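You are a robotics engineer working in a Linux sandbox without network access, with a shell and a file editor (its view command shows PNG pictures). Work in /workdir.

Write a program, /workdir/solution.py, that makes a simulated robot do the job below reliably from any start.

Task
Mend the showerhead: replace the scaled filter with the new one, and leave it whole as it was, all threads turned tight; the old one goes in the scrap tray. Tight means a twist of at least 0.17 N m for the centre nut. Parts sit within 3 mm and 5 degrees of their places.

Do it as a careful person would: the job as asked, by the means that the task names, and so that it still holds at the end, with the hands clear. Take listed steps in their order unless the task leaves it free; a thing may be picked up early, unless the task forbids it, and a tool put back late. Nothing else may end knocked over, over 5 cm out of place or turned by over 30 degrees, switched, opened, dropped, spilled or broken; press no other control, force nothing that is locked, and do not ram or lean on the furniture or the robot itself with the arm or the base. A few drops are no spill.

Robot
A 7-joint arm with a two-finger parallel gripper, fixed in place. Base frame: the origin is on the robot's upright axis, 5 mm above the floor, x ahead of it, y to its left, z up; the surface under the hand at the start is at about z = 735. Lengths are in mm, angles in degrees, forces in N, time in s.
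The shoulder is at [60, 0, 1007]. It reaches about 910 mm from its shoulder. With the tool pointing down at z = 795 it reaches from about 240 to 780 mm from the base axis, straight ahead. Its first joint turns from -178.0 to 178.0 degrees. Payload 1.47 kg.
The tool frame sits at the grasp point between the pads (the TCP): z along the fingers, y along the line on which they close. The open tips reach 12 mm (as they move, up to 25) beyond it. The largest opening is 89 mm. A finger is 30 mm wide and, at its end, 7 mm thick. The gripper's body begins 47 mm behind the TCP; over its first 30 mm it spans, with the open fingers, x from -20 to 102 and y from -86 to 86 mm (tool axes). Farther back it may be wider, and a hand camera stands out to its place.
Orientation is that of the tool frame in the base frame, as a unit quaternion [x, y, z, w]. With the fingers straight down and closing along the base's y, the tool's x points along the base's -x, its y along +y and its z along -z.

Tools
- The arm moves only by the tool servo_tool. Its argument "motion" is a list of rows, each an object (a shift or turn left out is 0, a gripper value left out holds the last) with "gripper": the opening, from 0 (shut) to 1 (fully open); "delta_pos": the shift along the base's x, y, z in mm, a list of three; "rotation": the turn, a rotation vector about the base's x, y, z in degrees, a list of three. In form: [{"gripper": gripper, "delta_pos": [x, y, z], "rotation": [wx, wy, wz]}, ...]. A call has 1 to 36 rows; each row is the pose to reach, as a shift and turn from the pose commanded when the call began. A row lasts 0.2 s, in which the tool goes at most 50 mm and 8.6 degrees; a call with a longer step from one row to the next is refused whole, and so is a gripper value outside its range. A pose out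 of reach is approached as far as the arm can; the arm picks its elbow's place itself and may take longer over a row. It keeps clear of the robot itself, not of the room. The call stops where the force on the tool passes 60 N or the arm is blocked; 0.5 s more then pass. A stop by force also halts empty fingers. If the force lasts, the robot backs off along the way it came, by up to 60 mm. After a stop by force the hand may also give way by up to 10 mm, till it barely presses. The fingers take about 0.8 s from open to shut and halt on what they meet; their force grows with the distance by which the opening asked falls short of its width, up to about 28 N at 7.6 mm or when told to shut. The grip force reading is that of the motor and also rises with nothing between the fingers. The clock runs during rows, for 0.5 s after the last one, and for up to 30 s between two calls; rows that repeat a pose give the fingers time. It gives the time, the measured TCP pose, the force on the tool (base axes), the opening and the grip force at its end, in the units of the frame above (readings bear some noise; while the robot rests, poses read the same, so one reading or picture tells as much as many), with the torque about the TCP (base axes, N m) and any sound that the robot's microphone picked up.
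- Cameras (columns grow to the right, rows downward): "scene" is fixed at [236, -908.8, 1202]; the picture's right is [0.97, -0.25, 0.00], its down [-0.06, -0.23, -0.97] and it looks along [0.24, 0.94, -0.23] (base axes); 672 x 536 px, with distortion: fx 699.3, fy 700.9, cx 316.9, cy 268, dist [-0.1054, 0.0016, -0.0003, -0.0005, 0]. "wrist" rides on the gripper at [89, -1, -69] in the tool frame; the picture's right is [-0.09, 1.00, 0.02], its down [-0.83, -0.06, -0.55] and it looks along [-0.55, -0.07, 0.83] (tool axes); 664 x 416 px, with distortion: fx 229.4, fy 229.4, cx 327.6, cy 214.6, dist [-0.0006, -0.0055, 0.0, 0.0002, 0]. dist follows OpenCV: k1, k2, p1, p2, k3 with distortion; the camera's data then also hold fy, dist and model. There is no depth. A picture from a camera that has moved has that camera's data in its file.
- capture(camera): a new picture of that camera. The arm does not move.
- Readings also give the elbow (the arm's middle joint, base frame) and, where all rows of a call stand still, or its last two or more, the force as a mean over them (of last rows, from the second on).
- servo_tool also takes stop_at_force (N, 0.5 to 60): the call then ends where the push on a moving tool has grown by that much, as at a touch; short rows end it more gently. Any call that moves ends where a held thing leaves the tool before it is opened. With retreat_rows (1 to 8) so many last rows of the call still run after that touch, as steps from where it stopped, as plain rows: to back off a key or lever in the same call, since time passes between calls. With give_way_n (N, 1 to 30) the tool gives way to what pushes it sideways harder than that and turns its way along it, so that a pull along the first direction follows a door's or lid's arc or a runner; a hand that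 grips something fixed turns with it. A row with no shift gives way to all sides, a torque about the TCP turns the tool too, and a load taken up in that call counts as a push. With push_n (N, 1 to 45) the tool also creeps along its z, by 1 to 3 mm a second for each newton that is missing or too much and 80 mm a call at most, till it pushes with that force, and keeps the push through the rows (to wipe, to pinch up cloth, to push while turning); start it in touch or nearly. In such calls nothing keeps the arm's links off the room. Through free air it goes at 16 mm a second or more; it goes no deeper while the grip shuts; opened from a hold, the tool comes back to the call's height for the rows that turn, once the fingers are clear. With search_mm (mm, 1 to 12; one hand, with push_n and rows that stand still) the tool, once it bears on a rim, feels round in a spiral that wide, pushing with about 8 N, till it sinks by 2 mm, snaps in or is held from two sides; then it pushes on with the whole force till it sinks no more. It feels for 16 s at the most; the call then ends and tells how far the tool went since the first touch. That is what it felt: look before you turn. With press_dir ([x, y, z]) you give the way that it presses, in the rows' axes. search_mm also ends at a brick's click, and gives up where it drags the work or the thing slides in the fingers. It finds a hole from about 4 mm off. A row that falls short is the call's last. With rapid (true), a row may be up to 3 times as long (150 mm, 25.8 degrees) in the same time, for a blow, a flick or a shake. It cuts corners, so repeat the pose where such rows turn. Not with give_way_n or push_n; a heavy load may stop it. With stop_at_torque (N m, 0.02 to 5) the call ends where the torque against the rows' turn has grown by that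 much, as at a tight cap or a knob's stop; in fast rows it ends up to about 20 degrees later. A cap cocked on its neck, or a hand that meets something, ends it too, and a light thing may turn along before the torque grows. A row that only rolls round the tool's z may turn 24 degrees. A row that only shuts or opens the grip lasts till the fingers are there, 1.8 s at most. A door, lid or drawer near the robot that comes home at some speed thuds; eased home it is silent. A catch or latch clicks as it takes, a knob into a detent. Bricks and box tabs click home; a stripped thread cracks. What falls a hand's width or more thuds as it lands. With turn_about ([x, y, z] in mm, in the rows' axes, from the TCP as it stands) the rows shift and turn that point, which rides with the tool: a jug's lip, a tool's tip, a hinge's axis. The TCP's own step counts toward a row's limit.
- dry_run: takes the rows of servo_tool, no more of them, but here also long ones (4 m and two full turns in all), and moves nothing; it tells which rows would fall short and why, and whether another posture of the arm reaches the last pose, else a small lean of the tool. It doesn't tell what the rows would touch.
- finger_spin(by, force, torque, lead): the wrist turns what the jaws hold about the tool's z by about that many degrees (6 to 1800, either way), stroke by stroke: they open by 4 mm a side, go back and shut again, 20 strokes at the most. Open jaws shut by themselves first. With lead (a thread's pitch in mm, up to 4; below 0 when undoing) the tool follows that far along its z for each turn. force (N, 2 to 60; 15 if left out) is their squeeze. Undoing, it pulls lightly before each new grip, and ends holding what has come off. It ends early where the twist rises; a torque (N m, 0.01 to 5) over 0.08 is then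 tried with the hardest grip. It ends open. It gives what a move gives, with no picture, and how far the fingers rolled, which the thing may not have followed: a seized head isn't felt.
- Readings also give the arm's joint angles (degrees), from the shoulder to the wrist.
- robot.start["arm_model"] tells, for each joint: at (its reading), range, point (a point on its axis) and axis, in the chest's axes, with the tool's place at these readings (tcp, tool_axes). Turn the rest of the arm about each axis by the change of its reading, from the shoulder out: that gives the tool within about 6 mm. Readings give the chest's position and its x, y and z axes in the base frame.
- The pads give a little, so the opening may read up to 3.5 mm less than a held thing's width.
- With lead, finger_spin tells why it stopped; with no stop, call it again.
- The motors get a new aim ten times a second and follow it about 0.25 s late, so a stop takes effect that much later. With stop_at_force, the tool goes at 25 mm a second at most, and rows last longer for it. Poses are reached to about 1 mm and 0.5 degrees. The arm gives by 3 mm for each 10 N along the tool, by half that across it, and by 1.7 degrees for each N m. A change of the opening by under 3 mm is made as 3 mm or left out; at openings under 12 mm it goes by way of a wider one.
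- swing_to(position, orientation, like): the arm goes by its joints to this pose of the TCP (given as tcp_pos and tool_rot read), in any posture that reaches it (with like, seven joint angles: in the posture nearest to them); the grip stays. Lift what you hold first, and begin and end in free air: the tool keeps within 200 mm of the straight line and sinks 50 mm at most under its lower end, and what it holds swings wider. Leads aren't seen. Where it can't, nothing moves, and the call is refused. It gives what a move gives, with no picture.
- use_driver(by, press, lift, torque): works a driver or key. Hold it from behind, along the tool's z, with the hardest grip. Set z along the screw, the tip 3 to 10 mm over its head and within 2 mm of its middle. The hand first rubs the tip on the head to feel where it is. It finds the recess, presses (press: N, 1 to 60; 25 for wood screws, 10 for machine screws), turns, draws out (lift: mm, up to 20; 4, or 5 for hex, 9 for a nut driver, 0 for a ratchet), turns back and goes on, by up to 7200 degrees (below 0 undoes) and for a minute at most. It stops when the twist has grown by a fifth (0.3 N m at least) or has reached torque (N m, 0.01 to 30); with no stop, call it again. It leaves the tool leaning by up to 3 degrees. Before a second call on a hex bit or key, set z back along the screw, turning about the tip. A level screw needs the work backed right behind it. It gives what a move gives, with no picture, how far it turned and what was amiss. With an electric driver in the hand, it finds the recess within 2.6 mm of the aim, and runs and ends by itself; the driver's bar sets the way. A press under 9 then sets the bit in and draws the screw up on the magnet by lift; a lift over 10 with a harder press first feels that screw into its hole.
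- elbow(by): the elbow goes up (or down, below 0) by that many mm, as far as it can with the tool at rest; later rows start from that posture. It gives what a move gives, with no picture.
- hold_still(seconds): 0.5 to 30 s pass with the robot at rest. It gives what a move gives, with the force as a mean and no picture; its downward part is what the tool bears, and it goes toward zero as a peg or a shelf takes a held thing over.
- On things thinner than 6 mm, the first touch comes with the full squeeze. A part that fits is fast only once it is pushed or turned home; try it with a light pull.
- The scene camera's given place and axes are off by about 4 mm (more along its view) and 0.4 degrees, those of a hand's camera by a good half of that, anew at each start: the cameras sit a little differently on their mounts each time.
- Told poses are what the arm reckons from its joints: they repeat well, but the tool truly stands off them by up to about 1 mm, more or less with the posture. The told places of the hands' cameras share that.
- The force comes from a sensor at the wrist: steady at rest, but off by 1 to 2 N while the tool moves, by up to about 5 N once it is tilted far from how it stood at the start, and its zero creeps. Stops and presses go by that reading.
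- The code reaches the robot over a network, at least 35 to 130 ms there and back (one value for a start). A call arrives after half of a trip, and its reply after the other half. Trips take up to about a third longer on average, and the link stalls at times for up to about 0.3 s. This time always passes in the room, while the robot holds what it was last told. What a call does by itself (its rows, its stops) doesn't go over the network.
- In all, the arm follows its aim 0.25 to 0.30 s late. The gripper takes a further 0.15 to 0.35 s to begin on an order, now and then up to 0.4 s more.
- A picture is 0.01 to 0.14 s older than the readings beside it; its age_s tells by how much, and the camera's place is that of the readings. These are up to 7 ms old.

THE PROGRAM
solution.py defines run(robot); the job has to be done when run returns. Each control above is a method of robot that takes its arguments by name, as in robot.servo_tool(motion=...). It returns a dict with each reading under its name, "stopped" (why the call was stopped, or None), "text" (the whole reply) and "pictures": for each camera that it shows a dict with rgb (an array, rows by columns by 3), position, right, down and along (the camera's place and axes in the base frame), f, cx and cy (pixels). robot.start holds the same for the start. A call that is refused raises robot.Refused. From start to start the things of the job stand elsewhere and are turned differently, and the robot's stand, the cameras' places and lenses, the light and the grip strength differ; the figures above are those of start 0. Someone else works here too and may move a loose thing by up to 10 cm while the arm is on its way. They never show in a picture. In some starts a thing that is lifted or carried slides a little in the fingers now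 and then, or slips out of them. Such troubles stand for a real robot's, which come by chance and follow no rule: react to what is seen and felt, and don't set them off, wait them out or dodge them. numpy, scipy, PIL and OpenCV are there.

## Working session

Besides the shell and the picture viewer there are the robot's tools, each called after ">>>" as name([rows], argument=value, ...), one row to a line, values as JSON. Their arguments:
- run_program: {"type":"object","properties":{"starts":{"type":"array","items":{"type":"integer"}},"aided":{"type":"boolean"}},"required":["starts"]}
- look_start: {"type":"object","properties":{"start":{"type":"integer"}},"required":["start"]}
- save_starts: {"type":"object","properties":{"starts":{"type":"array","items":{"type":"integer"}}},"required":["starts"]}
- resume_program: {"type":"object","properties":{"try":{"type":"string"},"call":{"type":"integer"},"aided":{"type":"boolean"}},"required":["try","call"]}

Start 0 reads:
t: 0.0
tcp_pos: [389.2, -48.8, 1087.2]
tool_rot: [0.0, 1.0, 0.0, 0.0]
contact_force: [0.0, 0.0, -0.1]
torque: [0.0, 0.01, 0.0]
opening: 88.8
gripper_force: 0.0
joint angles: [66.6, -51.4, -45.3, 120.9, -34.2, 98.7, -151.5]
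elbow: [11.9, -204.0, 1219.0]
chest position: [-0.3, -0.0, 1007.1]
chest axes: [[1.0, 0.0, 0.0], [0.0, 1.0, 0.0], [0.0, 0.0, 1.0]]
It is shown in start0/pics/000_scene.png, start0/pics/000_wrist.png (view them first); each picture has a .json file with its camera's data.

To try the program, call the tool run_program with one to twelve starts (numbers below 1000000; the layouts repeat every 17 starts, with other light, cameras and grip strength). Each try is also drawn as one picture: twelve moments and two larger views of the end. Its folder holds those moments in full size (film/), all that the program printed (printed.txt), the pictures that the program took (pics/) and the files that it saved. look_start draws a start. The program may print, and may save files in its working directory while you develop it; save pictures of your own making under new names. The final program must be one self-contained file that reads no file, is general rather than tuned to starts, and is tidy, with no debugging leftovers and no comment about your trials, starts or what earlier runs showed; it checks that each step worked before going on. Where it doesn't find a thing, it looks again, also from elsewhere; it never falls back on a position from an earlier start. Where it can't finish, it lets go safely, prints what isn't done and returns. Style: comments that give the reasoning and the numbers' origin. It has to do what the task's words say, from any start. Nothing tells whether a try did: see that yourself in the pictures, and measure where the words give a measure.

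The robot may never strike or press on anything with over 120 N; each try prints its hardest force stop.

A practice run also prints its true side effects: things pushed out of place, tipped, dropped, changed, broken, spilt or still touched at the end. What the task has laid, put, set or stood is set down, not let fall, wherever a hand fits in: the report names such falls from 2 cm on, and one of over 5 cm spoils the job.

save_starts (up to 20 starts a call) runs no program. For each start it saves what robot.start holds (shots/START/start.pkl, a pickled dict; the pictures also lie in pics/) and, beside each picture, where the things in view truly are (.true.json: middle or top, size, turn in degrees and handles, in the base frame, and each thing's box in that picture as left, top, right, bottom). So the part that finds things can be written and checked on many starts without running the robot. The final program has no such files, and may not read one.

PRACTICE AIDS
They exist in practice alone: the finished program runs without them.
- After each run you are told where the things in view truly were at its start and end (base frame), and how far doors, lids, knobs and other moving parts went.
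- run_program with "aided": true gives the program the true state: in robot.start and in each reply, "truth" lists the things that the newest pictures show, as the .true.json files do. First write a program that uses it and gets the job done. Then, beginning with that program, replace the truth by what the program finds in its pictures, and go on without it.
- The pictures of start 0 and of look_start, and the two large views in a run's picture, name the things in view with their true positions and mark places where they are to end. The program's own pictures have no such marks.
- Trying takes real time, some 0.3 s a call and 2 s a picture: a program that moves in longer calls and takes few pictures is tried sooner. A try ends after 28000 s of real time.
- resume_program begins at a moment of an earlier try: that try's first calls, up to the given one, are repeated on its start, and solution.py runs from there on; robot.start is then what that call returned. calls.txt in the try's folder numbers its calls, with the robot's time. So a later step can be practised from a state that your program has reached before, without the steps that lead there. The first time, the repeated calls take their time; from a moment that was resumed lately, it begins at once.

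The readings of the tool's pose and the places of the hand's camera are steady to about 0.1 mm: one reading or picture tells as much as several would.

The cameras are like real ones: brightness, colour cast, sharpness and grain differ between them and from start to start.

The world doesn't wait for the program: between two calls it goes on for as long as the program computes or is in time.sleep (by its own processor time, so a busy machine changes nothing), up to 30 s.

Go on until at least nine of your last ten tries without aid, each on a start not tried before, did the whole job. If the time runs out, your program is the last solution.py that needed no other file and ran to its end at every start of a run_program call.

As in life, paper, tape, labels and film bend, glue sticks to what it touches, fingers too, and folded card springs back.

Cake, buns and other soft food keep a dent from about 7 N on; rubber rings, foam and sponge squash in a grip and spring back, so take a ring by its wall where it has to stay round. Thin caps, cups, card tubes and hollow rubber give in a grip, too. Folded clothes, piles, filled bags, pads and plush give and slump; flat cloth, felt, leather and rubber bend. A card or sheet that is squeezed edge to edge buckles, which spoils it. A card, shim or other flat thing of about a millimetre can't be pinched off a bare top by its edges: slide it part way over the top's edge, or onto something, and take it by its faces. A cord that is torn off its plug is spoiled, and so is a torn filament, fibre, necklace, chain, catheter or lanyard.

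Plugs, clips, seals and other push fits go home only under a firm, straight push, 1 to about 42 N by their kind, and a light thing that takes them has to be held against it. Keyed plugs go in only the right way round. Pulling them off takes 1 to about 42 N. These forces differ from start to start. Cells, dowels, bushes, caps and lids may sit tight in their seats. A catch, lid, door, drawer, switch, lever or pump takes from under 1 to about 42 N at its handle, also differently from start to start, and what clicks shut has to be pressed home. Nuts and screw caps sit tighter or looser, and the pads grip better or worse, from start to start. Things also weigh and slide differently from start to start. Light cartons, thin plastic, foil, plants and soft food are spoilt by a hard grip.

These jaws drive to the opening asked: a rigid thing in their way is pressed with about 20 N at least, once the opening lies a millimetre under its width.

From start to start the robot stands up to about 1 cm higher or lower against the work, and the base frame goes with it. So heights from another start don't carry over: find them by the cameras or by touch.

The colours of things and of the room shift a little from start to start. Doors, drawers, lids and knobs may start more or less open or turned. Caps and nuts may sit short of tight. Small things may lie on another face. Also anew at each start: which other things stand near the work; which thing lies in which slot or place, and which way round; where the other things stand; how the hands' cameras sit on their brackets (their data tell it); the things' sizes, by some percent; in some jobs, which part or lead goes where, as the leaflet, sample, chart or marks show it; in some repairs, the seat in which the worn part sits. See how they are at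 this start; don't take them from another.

```bash
cd /workdir && ls -laR . | head -50 && cat start0/pics/*.json && nproc && free -g && python3 -c "import cv2, scipy, numpy; print(cv2.__version__, scipy.__version__, numpy.__version__)"; python3 --version; pip list 2>/dev/null
```

```text
.:
total 16
drwxr-xr-x  4 agent agent 4096 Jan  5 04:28 .
drwxr-xr-x 22 root  root  4096 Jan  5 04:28 ..
drwxr-xr-x  2 agent agent 4096 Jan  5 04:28 pics
drwxr-xr-x  3 agent agent 4096 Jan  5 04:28 start0

./pics:
total 8
drwxr-xr-x 2 agent agent 4096 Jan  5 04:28 .
drwxr-xr-x 4 agent agent 4096 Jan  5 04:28 ..

./start0:
total 12
drwxr-xr-x 3 agent agent 4096 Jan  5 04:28 .
drwxr-xr-x 4 agent agent 4096 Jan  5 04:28 ..
drwxr-xr-x 2 agent agent 4096 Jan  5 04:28 pics

./start0/pics:
total 744
drwxr-xr-x 2 agent agent   4096 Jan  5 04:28 .
drwxr-xr-x 3 agent agent   4096 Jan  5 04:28 ..
-rw-r--r-- 1 agent agent    276 Jan  1  1970 000_scene.json
-rw-r--r-- 1 agent agent 404172 Jan  1  1970 000_scene.png
-rw-r--r-- 1 agent agent    274 Jan  1  1970 000_wrist.json
-rw-r--r-- 1 agent agent 337163 Jan  1  1970 000_wrist.png
{"position": [236.0, -908.8, 1202.0], "right": [0.9685, -0.2491, 0.0], "down": [-0.058, -0.2256, -0.9725], "along": [0.2422, 0.9419, -0.2329], "f": 699.3, "cx": 316.9, "cy": 268.0, "fy": 700.9, "dist": [-0.1054, 0.0016, -0.0003, -0.0005, 0], "model": "radial", "age_s": 0.129}{"position": [300.5, -49.7, 1156.3], "right": [0.0881, 0.9959, -0.0202], "down": [0.8307, -0.0623, 0.5533], "along": [0.5497, -0.0655, -0.8328], "f": 229.4, "cx": 327.6, "cy": 214.6, "fy": 229.4, "dist": [-0.0006, -0.0055, 0.0, 0.0002, 0], "model": "radial", "age_s": 0.102}2
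               total        used        free      shared  buff/cache   available
Mem:               3           0           3           0           0           3
Swap:              0           0           0
4.12.0 1.16.1 2.3.5
Python 3.13.15
```

View /workdir/start0/pics/000_scene.png

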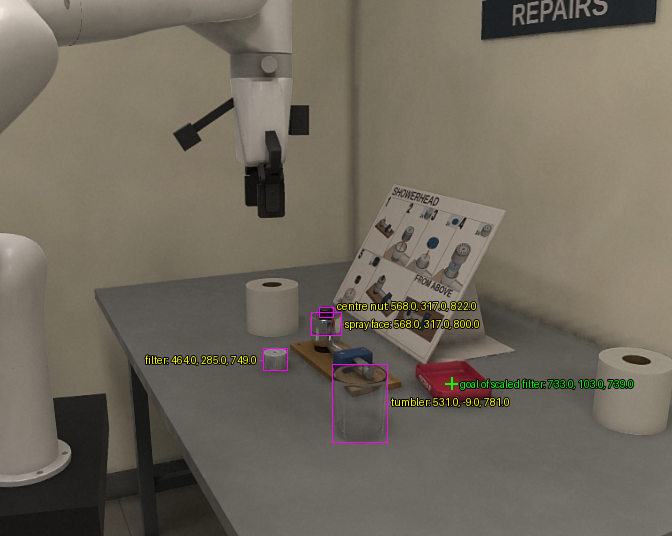

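View /workdir/start0/pics/000_wrist.png

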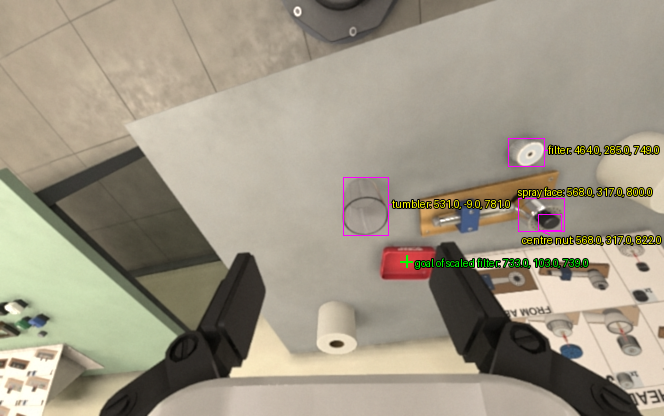

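>>> save_starts(starts=[0,1,2,3,4,5,6,7,8,9,10,11,12,13,14,15,16])

```text
shots/0: start.pkl, pics/000_scene.true.json, pics/000_wrist.true.json
shots/1: start.pkl, pics/000_scene.true.json, pics/000_wrist.true.json
shots/2: start.pkl, pics/000_scene.true.json, pics/000_wrist.true.json
shots/3: start.pkl, pics/000_scene.true.json, pics/000_wrist.true.json
shots/4: start.pkl, pics/000_scene.true.json, pics/000_wrist.true.json
shots/5: start.pkl, pics/000_scene.true.json, pics/000_wrist.true.json
shots/6: start.pkl, pics/000_scene.true.json, pics/000_wrist.true.json
shots/7: start.pkl, pics/000_scene.true.json, pics/000_wrist.true.json
shots/8: start.pkl, pics/000_scene.true.json, pics/000_wrist.true.json
shots/9: start.pkl, pics/000_scene.true.json, pics/000_wrist.true.json
shots/10: start.pkl, pics/000_scene.true.json, pics/000_wrist.true.json
shots/11: start.pkl, pics/000_scene.true.json, pics/000_wrist.true.json
shots/12: start.pkl, pics/000_scene.true.json, pics/000_wrist.true.json
shots/13: start.pkl, pics/000_scene.true.json, pics/000_wrist.true.json
shots/14: start.pkl, pics/000_scene.true.json, pics/000_wrist.true.json
shots/15: start.pkl, pics/000_scene.true.json, pics/000_wrist.true.json
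shots/16: start.pkl, pics/000_scene.true.json, pics/000_wrist.true.json
```

```bash
cd /workdir && ls -R . | head -100
```

```text
.:
pics
shots
start0

./pics:

./shots:
0
1
10
11
12
13
14
15
16
2
3
4
5
6
7
8
9

./shots/0:
pics
start.pkl

./shots/0/pics:
000_scene.json
000_scene.png
000_scene.true.json
000_wrist.json
000_wrist.png
000_wrist.true.json

./shots/1:
pics
start.pkl

./shots/1/pics:
000_scene.json
000_scene.png
000_scene.true.json
000_wrist.json
000_wrist.png
000_wrist.true.json

./shots/10:
pics
start.pkl

./shots/10/pics:
000_scene.json
000_scene.png
000_scene.true.json
000_wrist.json
000_wrist.png
000_wrist.true.json

./shots/11:
pics
start.pkl

./shots/11/pics:
000_scene.json
000_scene.png
000_scene.true.json
000_wrist.json
000_wrist.png
000_wrist.true.json

./shots/12:
pics
start.pkl

./shots/12/pics:
000_scene.json
000_scene.png
000_scene.true.json
000_wrist.json
000_wrist.png
000_wrist.true.json

./shots/13:
pics
start.pkl

./shots/13/pics:
000_scene.json
000_scene.png
000_scene.true.json
000_wrist.json
000_wrist.png
000_wrist.true.json

./shots/14:
pics
```

```bash
cd /workdir && cat shots/0/pics/*.true.json; echo; python3 -c "
import pickle
s=pickle.load(open('shots/0/start.pkl','rb'))
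for k,v in s.items():
    if k=='pictures':
        for c,p in v.items(): print(c,{a:(b if a!='rgb' else b.shape) for a,b in p.items()})
    else: print(k,v)
"
python3 - <<'E'
import json,pickle
for i in range(17):
    s=pickle.load(open(f'/workdir/shots/{i}/start.pkl','rb'))
    print('==',i,s['tcp_pos'],s['tool_rot'],s['pictures']['scene']['position'])
    seen={}
    for c in ('scene','wrist'):
        t=json.load(open(f'/workdir/shots/{i}/pics/000_{c}.true.json'))
        print(c,str(t)[:50])
        break
E
```

```text
{"time_s": 0.0, "things": [{"name": "filter", "centre": [464.0, 285.0, 749.0], "size": [42.0, 42.0, 28.0], "yaw": -76.0, "tilt": 0, "foot_top_z": [735.0, 763.0], "box": [263, 348, 287, 370]}, {"name": "spray face", "centre": [568.0, 317.0, 800.0], "size": [57.0, 57.0, 29.0], "yaw": -80.0, "tilt": 0, "foot_top_z": [785.0, 814.0], "box": [311, 312, 341, 335]}, {"name": "centre nut", "centre": [568.0, 317.0, 822.0], "size": [26.0, 26.0, 15.0], "yaw": 40.0, "tilt": 0, "foot_top_z": [814.0, 829.0], "box": [319, 307, 333, 317]}, {"name": "scrap", "top": [733.0, 103.0, 739.0], "size": [117.0, 91.0], "yaw": -93.0}, {"name": "tumbler", "centre": [531.0, -9.0, 781.0], "size": [80.0, 78.0, 92.0], "yaw": 117.0, "tilt": 0, "foot_top_z": [735.0, 827.0], "box": [332, 364, 387, 442]}]}{"time_s": 0.0, "things": [{"name": "filter", "centre": [464.0, 285.0, 749.0], "size": [42.0, 42.0, 28.0], "yaw": -76.0, "tilt": 0, "foot_top_z": [735.0, 763.0], "box": [508, 138, 544, 166]}, {"name": "spray face", "centre": [568.0, 317.0, 800.0], "size": [57.0, 57.0, 29.0], "yaw": -80.0, "tilt": 0, "foot_top_z": [785.0, 814.0], "box": [518, 198, 564, 231]}, {"name": "centre nut", "centre": [568.0, 317.0, 822.0], "size": [26.0, 26.0, 15.0], "yaw": 40.0, "tilt": 0, "foot_top_z": [814.0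, 829.0], "box": [538, 214, 561, 230]}, {"name": "scrap", "top": [733.0, 103.0, 739.0], "size": [117.0, 91.0], "yaw": -93.0}, {"name": "tumbler", "centre": [531.0, -9.0, 781.0], "size": [80.0, 78.0, 92.0], "yaw": 117.0, "tilt": 0, "foot_top_z": [735.0, 827.0], "box": [343, 177, 388, 235]}]}
stopped None
text t: 0.0
tcp_pos: [389.2, -48.8, 1087.2]
tool_rot: [0.0, 1.0, 0.0, 0.0]
contact_force: [0.0, 0.0, -0.1]
torque: [0.0, 0.01, 0.0]
opening: 88.8
gripper_force: 0.0
joint angles: [66.6, -51.4, -45.3, 120.9, -34.2, 98.7, -151.5]
elbow: [11.9, -204.0, 1219.0]
chest position: [-0.3, -0.0, 1007.1]
chest axes: [[1.0, 0.0, 0.0], [0.0, 1.0, 0.0], [0.0, 0.0, 1.0]]
t 0.0
tcp_pos [389.2, -48.8, 1087.2]
tool_rot [0.0, 1.0, 0.0, 0.0]
contact_force [0.0, 0.0, -0.1]
torque [0.0, 0.01, 0.0]
opening 88.8
gripper_force 0.0
joint angles [66.6, -51.4, -45.3, 120.9, -34.2, 98.7, -151.5]
elbow [11.9, -204.0, 1219.0]
chest position [-0.3, -0.0, 1007.1]
chest axes [[1.0, 0.0, 0.0], [0.0, 1.0, 0.0], [0.0, 0.0, 1.0]]
scene {'position': array([ 236. , -908.8, 1202. ]), 'right': array([ 0.9685, -0.2491,  0.    ]), 'down': array([-0.058 , -0.2256, -0.9725]), 'along': array([ 0.2422,  0.9419, -0.2329]), 'f': 699.3, 'cx': 316.9, 'cy': 268.0, 'fy': 700.9, 'dist': array([-0.1054,  0.0016, -0.0003, -0.0005,  0.    ]), 'model': 'radial', 'age_s': 0.129, 'rgb': (536, 672, 3)}
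wrist {'position': array([ 300.5,  -49.7, 1156.3]), 'right': array([ 0.0881,  0.9959, -0.0202]), 'down': array([ 0.8307, -0.0623,  0.5533]), 'along': array([ 0.5497, -0.0655, -0.8328]), 'f': 229.4, 'cx': 327.6, 'cy': 214.6, 'fy': 229.4, 'dist': array([-0.0006, -0.0055,  0.    ,  0.0002,  0.    ]), 'model': 'radial', 'age_s': 0.102, 'rgb': (416, 664, 3)}
arm_model {'at': [66.57, -51.39, -45.27, 120.91, -34.15, 98.68, -151.48], 'range': [[-175.0, 175.0], [-116.0, 118.0], [-175.0, 175.0], [-3.0, 181.0], [-175.0, 175.0], [-95.0, 178.0], [-175.0, 175.0]], 'point': [[60.0, 0.0, 0.0], [60.0, 0.0, 0.0], [-31.1, -210.1, 182.8], [12.3, -203.8, 211.7], [322.1, -85.1, 326.9], [322.1, -85.1, 326.9], [388.9, -48.8, 230.0]], 'axis': [[0.0, 0.0, 1.0], [-0.9175, 0.3977, 0.0], [-0.3108, -0.717, 0.624], [-0.4695, 0.6866, 0.5551], [0.8687, 0.4716, 0.1514], [-0.4771, 0.8788, 0.0003], [0.0003, 0.0005, -1.0]], 'slides': [False, False, False, False, False, False, False], 'tcp': [389.0, -48.7, 80.2], 'tool_axes': [[-1.0, 0.0004, -0.0003], [0.0004, 1.0, 0.0005], [0.0003, 0.0005, -1.0]]}
== 0 [389.2, -48.8, 1087.2] [0.0, 1.0, 0.0, 0.0] [ 236.  -908.8 1202. ]
scene {'time_s': 0.0, 'things': [{'name': 'filter', 'cen
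== 1 [377.7, 266.7, 1061.7] [0.001, 1.0, 0.0, -0.001] [ 344.3 -453.7 1124.1]
scene {'time_s': 0.0, 'things': [{'name': 'filter', 'cen
== 2 [462.3, -222.2, 1033.3] [0.001, 1.0, 0.0, 0.001] [ 312.3  882.3 1194. ]
scene {'time_s': 0.0, 'things': [{'name': 'filter', 'cen
== 3 [456.4, -77.6, 1029.6] [0.0, 1.0, 0.0, 0.0] [ 107.3 -507.1 1239.8]
scene {'time_s': 0.0, 'things': [{'name': 'filter', 'cen
== 4 [404.3, -225.2, 1061.0] [0.001, 1.0, 0.0, 0.0] [-335.5 -828.7 1160.4]
scene {'time_s': 0.0, 'things': [{'name': 'filter', 'cen
== 5 [376.6, 91.0, 1099.5] [0.001, 1.0, 0.0, 0.0] [ 346.3 -448.6 1255.2]
scene {'time_s': 0.0, 'things': [{'name': 'filter', 'cen
== 6 [187.5, -342.3, 1035.9] [0.001, 1.0, 0.0, 0.0] [ 847.4  336.6 1272.3]
scene {'time_s': 0.0, 'things': [{'name': 'filter', 'cen
== 7 [462.1, -115.2, 1069.1] [0.0, 1.0, 0.0, 0.001] [ -34.8  964.9 1202.7]
scene {'time_s': 0.0, 'things': [{'name': 'filter', 'cen
== 8 [412.8, -168.9, 1064.4] [0.0, 1.0, 0.0, 0.0] [ 316.2 -777.9 1146.7]
scene {'time_s': 0.0, 'things': [{'name': 'filter', 'cen
== 9 [399.9, 233.1, 1066.6] [-0.001, 1.0, 0.0, 0.0] [ 398.7 -470.5 1104.3]
scene {'time_s': 0.0, 'things': [{'name': 'filter', 'cen
== 10 [289.6, 279.0, 1015.9] [-0.001, 1.0, 0.0, -0.001] [ -35.7 -747.4 1346.6]
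scene {'time_s': 0.0, 'things': [{'name': 'filter', 'cen
== 11 [408.3, -98.1, 1089.5] [0.0, 1.0, 0.0, 0.0] [ 593.9  997.5 1290.7]
scene {'time_s': 0.0, 'things': [{'name': 'filter', 'cen
== 12 [159.5, -500.5, 1097.0] [0.0, 1.0, 0.0, 0.0] [ 462.   316.6 1148.4]
scene {'time_s': 0.0, 'things': [{'name': 'filter', 'cen
== 13 [445.9, -174.3, 1018.8] [0.001, 1.0, 0.0, 0.0] [  -2.7  671.1 1052.5]
scene {'time_s': 0.0, 'things': [{'name': 'filter', 'cen
== 14 [354.1, 399.6, 1093.6] [0.0, 1.0, 0.0, 0.0] [ 220.   956.3 1205.8]
scene {'time_s': 0.0, 'things': [{'name': 'filter', 'cen
== 15 [372.5, -7.1, 1073.3] [0.0, 1.0, -0.001, 0.001] [ -78.5 -408.9 1100.6]
scene {'time_s': 0.0, 'things': [{'name': 'filter', 'cen
== 16 [224.0, 295.4, 1110.0] [0.0, 1.0, 0.0, 0.0] [ 159.1 -330.3 1275.2]
scene {'time_s': 0.0, 'things': [{'name': 'filter', 'cen
```

```bash
cd /workdir && python3 - <<'E'
import json,pickle,numpy as np,cv2
W=[];S=[]
for i in range(17):
    s=pickle.load(open(f'/workdir/shots/{i}/start.pkl','rb'))
    print('==',i,s['tcp_pos'],s['joint angles'],s['pictures']['wrist']['rgb'].shape,s['pictures']['wrist']['f'],s['pictures']['scene']['rgb'].shape,s['pictures']['scene']['f'], np.round(s['pictures']['wrist']['position']-s['tcp_pos'],1), s['pictures']['wrist']['along'])
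    seen={}
    for c in ('scene','wrist'):
        t=json.load(open(f'/workdir/shots/{i}/pics/000_{c}.true.json'))
        for th in t['things']:
            seen.setdefault(th['name'],[th,''])[1]+=c[0]
    for n,(th,c) in seen.items():
        print('   ',n,c,th.get('centre',th.get('top')),th['size'],th['yaw'],th.get('tilt'),th.get('foot_top_z'))
    W.append(cv2.resize(s['pictures']['wrist']['rgb'],(664,416)));S.append(cv2.resize(s['pictures']['scene']['rgb'],(672,536)))
def mont(L,nc,fn):
    L=[l.copy() for l in L]
    while len(L)%nc: L.append(np.zeros_like(L[0]))
    cv2.imwrite(fn,np.vstack([np.hstack(L[i:i+nc]) for i in range(0,len(L),nc)])[:,:,::-1])
import os
os.makedirs('tmp',exist_ok=True)
mont(W[:9],3,'tmp/w0.png');mont(W[9:],3,'tmp/w1.png');mont(S[:9],3,'tmp/s0.png');mont(S[9:],3,'tmp/s1.png')
E
```

```text
== 0 [389.2, -48.8, 1087.2] [66.6, -51.4, -45.3, 120.9, -34.2, 98.7, -151.5] (416, 664, 3) 229.4 (536, 672, 3) 699.3 [-88.7  -0.9  69.1] [ 0.5497 -0.0655 -0.8328]
    filter sw [464.0, 285.0, 749.0] [42.0, 42.0, 28.0] -76.0 0 [735.0, 763.0]
    spray face sw [568.0, 317.0, 800.0] [57.0, 57.0, 29.0] -80.0 0 [785.0, 814.0]
    centre nut sw [568.0, 317.0, 822.0] [26.0, 26.0, 15.0] 40.0 0 [814.0, 829.0]
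    scrap sw [733.0, 103.0, 739.0] [117.0, 91.0] -93.0 None None
    tumbler sw [531.0, -9.0, 781.0] [80.0, 78.0, 92.0] 117.0 0 [735.0, 827.0]
== 1 [377.7, 266.7, 1061.7] [43.6, -12.4, -3.1, 114.5, -0.6, 78.0, -139.3] (416, 664, 3) 226.7 (536, 672, 3) 647.7 [-85.2  -5.   67.5] [ 0.5164 -0.0043 -0.8563]
    filter sw [507.0, 559.0, 764.0] [42.0, 42.0, 28.0] 5.0 0 [750.0, 778.0]
    spray face sw [539.0, 398.0, 815.0] [58.0, 58.0, 29.0] -89.0 0 [800.0, 829.0]
    centre nut sw [539.0, 398.0, 837.0] [26.0, 26.0, 15.0] 92.0 0 [830.0, 845.0]
    scrap sw [662.0, 137.0, 754.0] [122.0, 88.0] -78.0 None None
    toilet roll sw [400.0, 253.0, 799.0] [112.0, 112.0, 98.0] 34.0 0 [750.0, 848.0]
    scrap tray sw [662.0, 137.0, 762.0] [128.0, 93.0, 24.0] -78.0 0 [750.0, 774.0]
== 2 [462.3, -222.2, 1033.3] [-30.3, -3.8, 1.3, 110.3, 0.1, 73.5, 151.1] (416, 664, 3) 183.8 (536, 672, 3) 561.1 [-87.9   4.9  64.2] [ 0.5597  0.02   -0.8284]
    filter sw [478.0, 154.0, 759.0] [40.0, 40.0, 27.0] 61.0 0 [745.0, 772.0]
    spray face sw [599.0, 147.0, 808.0] [55.0, 55.0, 28.0] -98.0 0 [794.0, 821.0]
    centre nut sw [599.0, 147.0, 829.0] [25.0, 25.0, 14.0] -166.0 0 [822.0, 836.0]
    scrap sw [711.0, -109.0, 749.0] [122.0, 89.0] -109.0 None None
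    toilet roll sw [409.0, -83.0, 794.0] [112.0, 112.0, 98.0] 19.0 0 [745.0, 843.0]
    scrap tray sw [711.0, -109.0, 757.0] [128.0, 95.0, 24.0] -109.0 0 [745.0, 769.0]
== 3 [456.4, -77.6, 1029.6] [-39.9, -16.2, 25.4, 121.6, 7.2, 73.2, 162.6] (416, 664, 3) 222.5 (536, 672, 3) 673.0 [-85.6   4.8  64.5] [ 0.5786 -0.0013 -0.8156]
    filter sw [489.0, 339.0, 750.0] [39.0, 39.0, 26.0] -103.0 0 [737.0, 764.0]
    spray face sw [579.0, 278.0, 798.0] [54.0, 54.0, 27.0] -97.0 0 [785.0, 812.0]
    centre nut sw [579.0, 278.0, 819.0] [24.0, 24.0, 14.0] 171.0 0 [812.0, 826.0]
    scrap sw [684.0, 15.0, 741.0] [117.0, 90.0] -102.0 None None
    shower gel bottle sw [444.0, 2.0, 830.0] [68.0, 44.0, 185.0] 110.0 0 [737.0, 922.0]
    scrap tray sw [684.0, 15.0, 750.0] [122.0, 96.0, 25.0] -102.0 0 [737.0, 762.0]
    brown bottle sw [358.0, 264.0, 798.0] [48.0, 48.0, 122.0] 140.0 0 [737.0, 859.0]
== 4 [404.3, -225.2, 1061.0] [-40.3, -13.3, 6.3, 115.3, 1.5, 77.9, 145.6] (416, 664, 3) 216.3 (536, 672, 3) 665.4 [-88.2   1.4  64.3] [ 0.4982  0.0474 -0.8657]
    filter sw [631.0, 300.0, 755.0] [42.0, 42.0, 28.0] 66.0 0 [741.0, 768.0]
    spray face sw [526.0, 32.0, 805.0] [57.0, 57.0, 29.0] -90.0 0 [791.0, 820.0]
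    centre nut sw [526.0, 32.0, 828.0] [26.0, 26.0, 15.0] -45.0 0 [821.0, 835.0]
    scrap sw [648.0, -238.0, 745.0] [119.0, 88.0] -80.0 None None
    brown bottle sw [408.0, -259.0, 802.0] [48.0, 48.0, 122.0] -179.0 0 [741.0, 863.0]
    scrap tray sw [648.0, -238.0, 753.0] [125.0, 93.0, 25.0] -80.0 0 [741.0, 766.0]
    shower gel bottle sw [416.0, 126.0, 833.0] [68.0, 44.0, 185.0] -35.0 0 [741.0, 926.0]
== 5 [376.6, 91.0, 1099.5] [80.9, -44.3, -41.0, 120.1, -27.5, 95.6, -133.9] (416, 664, 3) 197.7 (536, 672, 3) 662.7 [-93.6  -1.9  68.9] [ 0.5084 -0.0516 -0.8596]
    filter sw [491.0, 596.0, 761.0] [42.0, 42.0, 28.0] 42.0 0 [747.0, 775.0]
    spray face sw [541.0, 388.0, 812.0] [58.0, 58.0, 29.0] -75.0 0 [797.0, 826.0]
    centre nut sw [541.0, 388.0, 836.0] [26.0, 26.0, 15.0] -94.0 0 [828.0, 843.0]
    scrap sw [746.0, 150.0, 751.0] [118.0, 88.0] -80.0 None None
    tumbler sw [460.0, 220.0, 793.0] [80.0, 78.0, 92.0] 22.0 0 [747.0, 839.0]
== 6 [187.5, -342.3, 1035.9] [-70.5, -22.1, 0.7, 127.3, 0.3, 74.8, 110.2] (416, 664, 3) 207.1 (536, 672, 3) 614.9 [-91.4   4.8  68.6] [ 0.5136  0.0281 -0.8575]
    filter sw [687.0, -298.0, 748.0] [41.0, 41.0, 27.0] 24.0 0 [735.0, 762.0]
    spray face sw [508.0, -358.0, 798.0] [57.0, 57.0, 28.0] -139.0 0 [784.0, 813.0]
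    centre nut sw [508.0, -358.0, 821.0] [25.0, 25.0, 15.0] 175.0 0 [813.0, 828.0]
    scrap sw [407.0, -648.0, 739.0] [123.0, 91.0] -134.0 None None
    tumbler sw [189.0, -591.0, 781.0] [80.0, 78.0, 92.0] 55.0 0 [735.0, 827.0]
== 7 [462.1, -115.2, 1069.1] [-48.3, -13.8, 28.4, 112.7, 6.7, 79.4, 158.1] (416, 664, 3) 234.0 (536, 672, 3) 613.2 [-95.1  -3.7  69.5] [ 0.534  -0.0623 -0.8432]
    filter sw [476.0, 479.0, 752.0] [39.0, 39.0, 26.0] -162.0 0 [739.0, 765.0]
    spray face sw [581.0, 363.0, 799.0] [54.0, 54.0, 27.0] -82.0 0 [786.0, 813.0]
    centre nut sw [581.0, 363.0, 821.0] [24.0, 24.0, 14.0] -116.0 0 [814.0, 828.0]
    scrap sw [739.0, 118.0, 743.0] [117.0, 93.0] -70.0 None None
    shower gel bottle sw [480.0, 145.0, 832.0] [68.0, 44.0, 185.0] -123.0 0 [739.0, 924.0]
== 8 [412.8, -168.9, 1064.4] [-39.1, -17.5, 11.4, 118.4, 3.5, 78.8, 151.2] (416, 664, 3) 276.3 (536, 672, 3) 651.7 [-84.2  -0.9  64. ] [ 0.4718  0.0496 -0.8803]
    filter sw [490.0, 219.0, 748.0] [40.0, 40.0, 27.0] 131.0 0 [735.0, 762.0]
    spray face sw [593.0, 90.0, 797.0] [55.0, 55.0, 27.0] -93.0 0 [783.0, 811.0]
    centre nut sw [593.0, 90.0, 819.0] [25.0, 25.0, 14.0] -169.0 0 [812.0, 826.0]
    scrap sw [705.0, -170.0, 739.0] [121.0, 89.0] -107.0 None None
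    scrap tray sw [705.0, -170.0, 747.0] [126.0, 95.0, 23.0] -107.0 0 [735.0, 759.0]
== 9 [399.9, 233.1, 1066.6] [49.3, -13.4, -13.1, 114.3, -3.1, 78.8, -142.9] (416, 664, 3) 213.9 (536, 672, 3) 649.7 [-90.1  -4.5  70.4] [ 0.4906 -0.0031 -0.8714]
    filter sw [332.0, 577.0, 748.0] [41.0, 41.0, 28.0] -81.0 0 [734.0, 762.0]
    spray face sw [472.0, 471.0, 798.0] [57.0, 57.0, 28.0] -77.0 0 [784.0, 813.0]
    centre nut sw [472.0, 471.0, 822.0] [26.0, 26.0, 15.0] -6.0 0 [815.0, 829.0]
    scrap sw [670.0, 242.0, 738.0] [119.0, 91.0] -87.0 None None
    scrap tray sw [670.0, 242.0, 746.0] [125.0, 97.0, 24.0] -87.0 0 [734.0, 758.0]
== 10 [289.6, 279.0, 1015.9] [49.9, -22.6, 0.5, 131.0, 0.3, 71.6, -129.8] (416, 664, 3) 218.2 (536, 672, 3) 665.4 [-91.2  -0.2  67.3] [ 0.4935  0.0258 -0.8693]
    filter sw [695.0, 262.0, 749.0] [41.0, 41.0, 27.0] 77.0 0 [735.0, 763.0]
    spray face sw [579.0, 270.0, 799.0] [56.0, 56.0, 28.0] -92.0 0 [785.0, 813.0]
    centre nut sw [579.0, 270.0, 820.0] [25.0, 25.0, 15.0] -92.0 0 [813.0, 827.0]
    scrap sw [683.0, 21.0, 739.0] [121.0, 93.0] -105.0 None None
== 11 [408.3, -98.1, 1089.5] [-95.8, -48.5, 50.3, 116.1, 35.6, 98.0, 128.5] (416, 664, 3) 242.5 (536, 672, 3) 662.9 [-85.9  -1.5  65.2] [ 0.5853 -0.0134 -0.8107]
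    filter sw [674.0, 330.0, 758.0] [40.0, 40.0, 27.0] -172.0 0 [745.0, 772.0]
    spray face sw [632.0, 222.0, 807.0] [55.0, 55.0, 27.0] -101.0 0 [793.0, 821.0]
    centre nut sw [632.0, 222.0, 829.0] [25.0, 25.0, 14.0] 115.0 0 [822.0, 837.0]
    scrap sw [709.0, -65.0, 749.0] [120.0, 88.0] -118.0 None None
    tumbler sw [480.0, 34.0, 791.0] [80.0, 78.0, 92.0] -71.0 0 [745.0, 837.0]
== 12 [159.5, -500.5, 1097.0] [-77.7, 6.9, -1.2, 87.3, 0.1, 85.8, 101.1] (416, 664, 3) 202.3 (536, 672, 3) 672.0 [-88.7  -0.1  64.5] [ 0.5637  0.0219 -0.8257]
    filter sw [638.0, -349.0, 757.0] [40.0, 40.0, 27.0] -148.0 0 [744.0, 771.0]
    spray face sw [389.0, -452.0, 806.0] [56.0, 56.0, 28.0] -120.0 0 [792.0, 820.0]
    centre nut sw [389.0, -452.0, 827.0] [25.0, 25.0, 14.0] -120.0 0 [820.0, 835.0]
    scrap sw [527.0, -495.0, 748.0] [123.0, 91.0] -77.0 None None
    spray bottle sw [287.0, -271.0, 878.0] [111.0, 58.0, 270.0] -68.0 0 [744.0, 1013.0]
== 13 [445.9, -174.3, 1018.8] [-45.0, -11.1, 19.0, 119.5, 3.8, 71.0, 152.6] (416, 664, 3) 274.5 (536, 672, 3) 669.5 [-86.2  -3.3  66.4] [ 0.4964 -0.0534 -0.8664]
    filter sw [587.0, 349.0, 750.0] [39.0, 39.0, 26.0] -47.0 0 [737.0, 763.0]
    spray face sw [535.0, 221.0, 797.0] [54.0, 54.0, 27.0] -75.0 0 [784.0, 810.0]
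    centre nut sw [535.0, 221.0, 817.0] [24.0, 24.0, 14.0] 32.0 0 [810.0, 824.0]
    scrap sw [743.0, -14.0, 740.0] [117.0, 91.0] -76.0 None None
    scrap tray sw [743.0, -14.0, 748.0] [123.0, 97.0, 24.0] -76.0 0 [737.0, 760.0]
== 14 [354.1, 399.6, 1093.6] [53.1, 3.8, 0.6, 91.6, -0.1, 84.6, -126.3] (416, 664, 3) 216.8 (536, 672, 3) 584.0 [-87.8  -1.1  68.1] [ 0.5814 -0.0651 -0.811 ]
    filter sw [459.0, 130.0, 748.0] [41.0, 41.0, 27.0] -126.0 0 [734.0, 762.0]
    spray face sw [607.0, 270.0, 798.0] [57.0, 57.0, 28.0] -99.0 0 [784.0, 812.0]
    centre nut sw [607.0, 270.0, 820.0] [26.0, 26.0, 15.0] 10.0 0 [813.0, 827.0]
    scrap sw [745.0, 273.0, 738.0] [117.0, 89.0] 160.0 None None
== 15 [372.5, -7.1, 1073.3] [74.2, -57.3, -43.6, 125.8, -36.3, 100.3, -140.5] (416, 664, 3) 258.2 (536, 672, 3) 685.5 [-87.2   4.3  66.2] [ 0.5163  0.0559 -0.8546]
    filter sw [558.0, 357.0, 754.0] [40.0, 40.0, 27.0] 154.0 0 [741.0, 768.0]
    spray face sw [533.0, 244.0, 803.0] [56.0, 56.0, 28.0] -91.0 0 [789.0, 817.0]
    centre nut sw [533.0, 244.0, 825.0] [25.0, 25.0, 14.0] 120.0 0 [818.0, 832.0]
    scrap sw [664.0, -25.0, 745.0] [117.0, 88.0] -87.0 None None
    junior shampoo bottle sw [387.0, 241.0, 843.0] [76.0, 47.0, 205.0] 106.0 0 [741.0, 946.0]
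    scrap tray sw [664.0, -25.0, 753.0] [123.0, 94.0, 24.0] -87.0 0 [741.0, 765.0]
== 16 [224.0, 295.4, 1110.0] [60.5, -26.4, 0.4, 118.6, 0.2, 87.8, -119.2] (416, 664, 3) 207.7 (536, 672, 3) 678.7 [-89.4  -0.1  67.9] [ 0.5493  0.0131 -0.8355]
    filter sw [596.0, 446.0, 758.0] [39.0, 39.0, 26.0] 101.0 0 [745.0, 771.0]
    spray face sw [507.0, 442.0, 805.0] [54.0, 54.0, 27.0] -79.0 0 [791.0, 818.0]
    centre nut sw [507.0, 442.0, 825.0] [24.0, 24.0, 14.0] -79.0 0 [818.0, 832.0]
    scrap sw [667.0, 220.0, 749.0] [115.0, 87.0] -88.0 None None
    tumbler sw [421.0, 254.0, 791.0] [80.0, 78.0, 92.0] 86.0 0 [745.0, 837.0]
```

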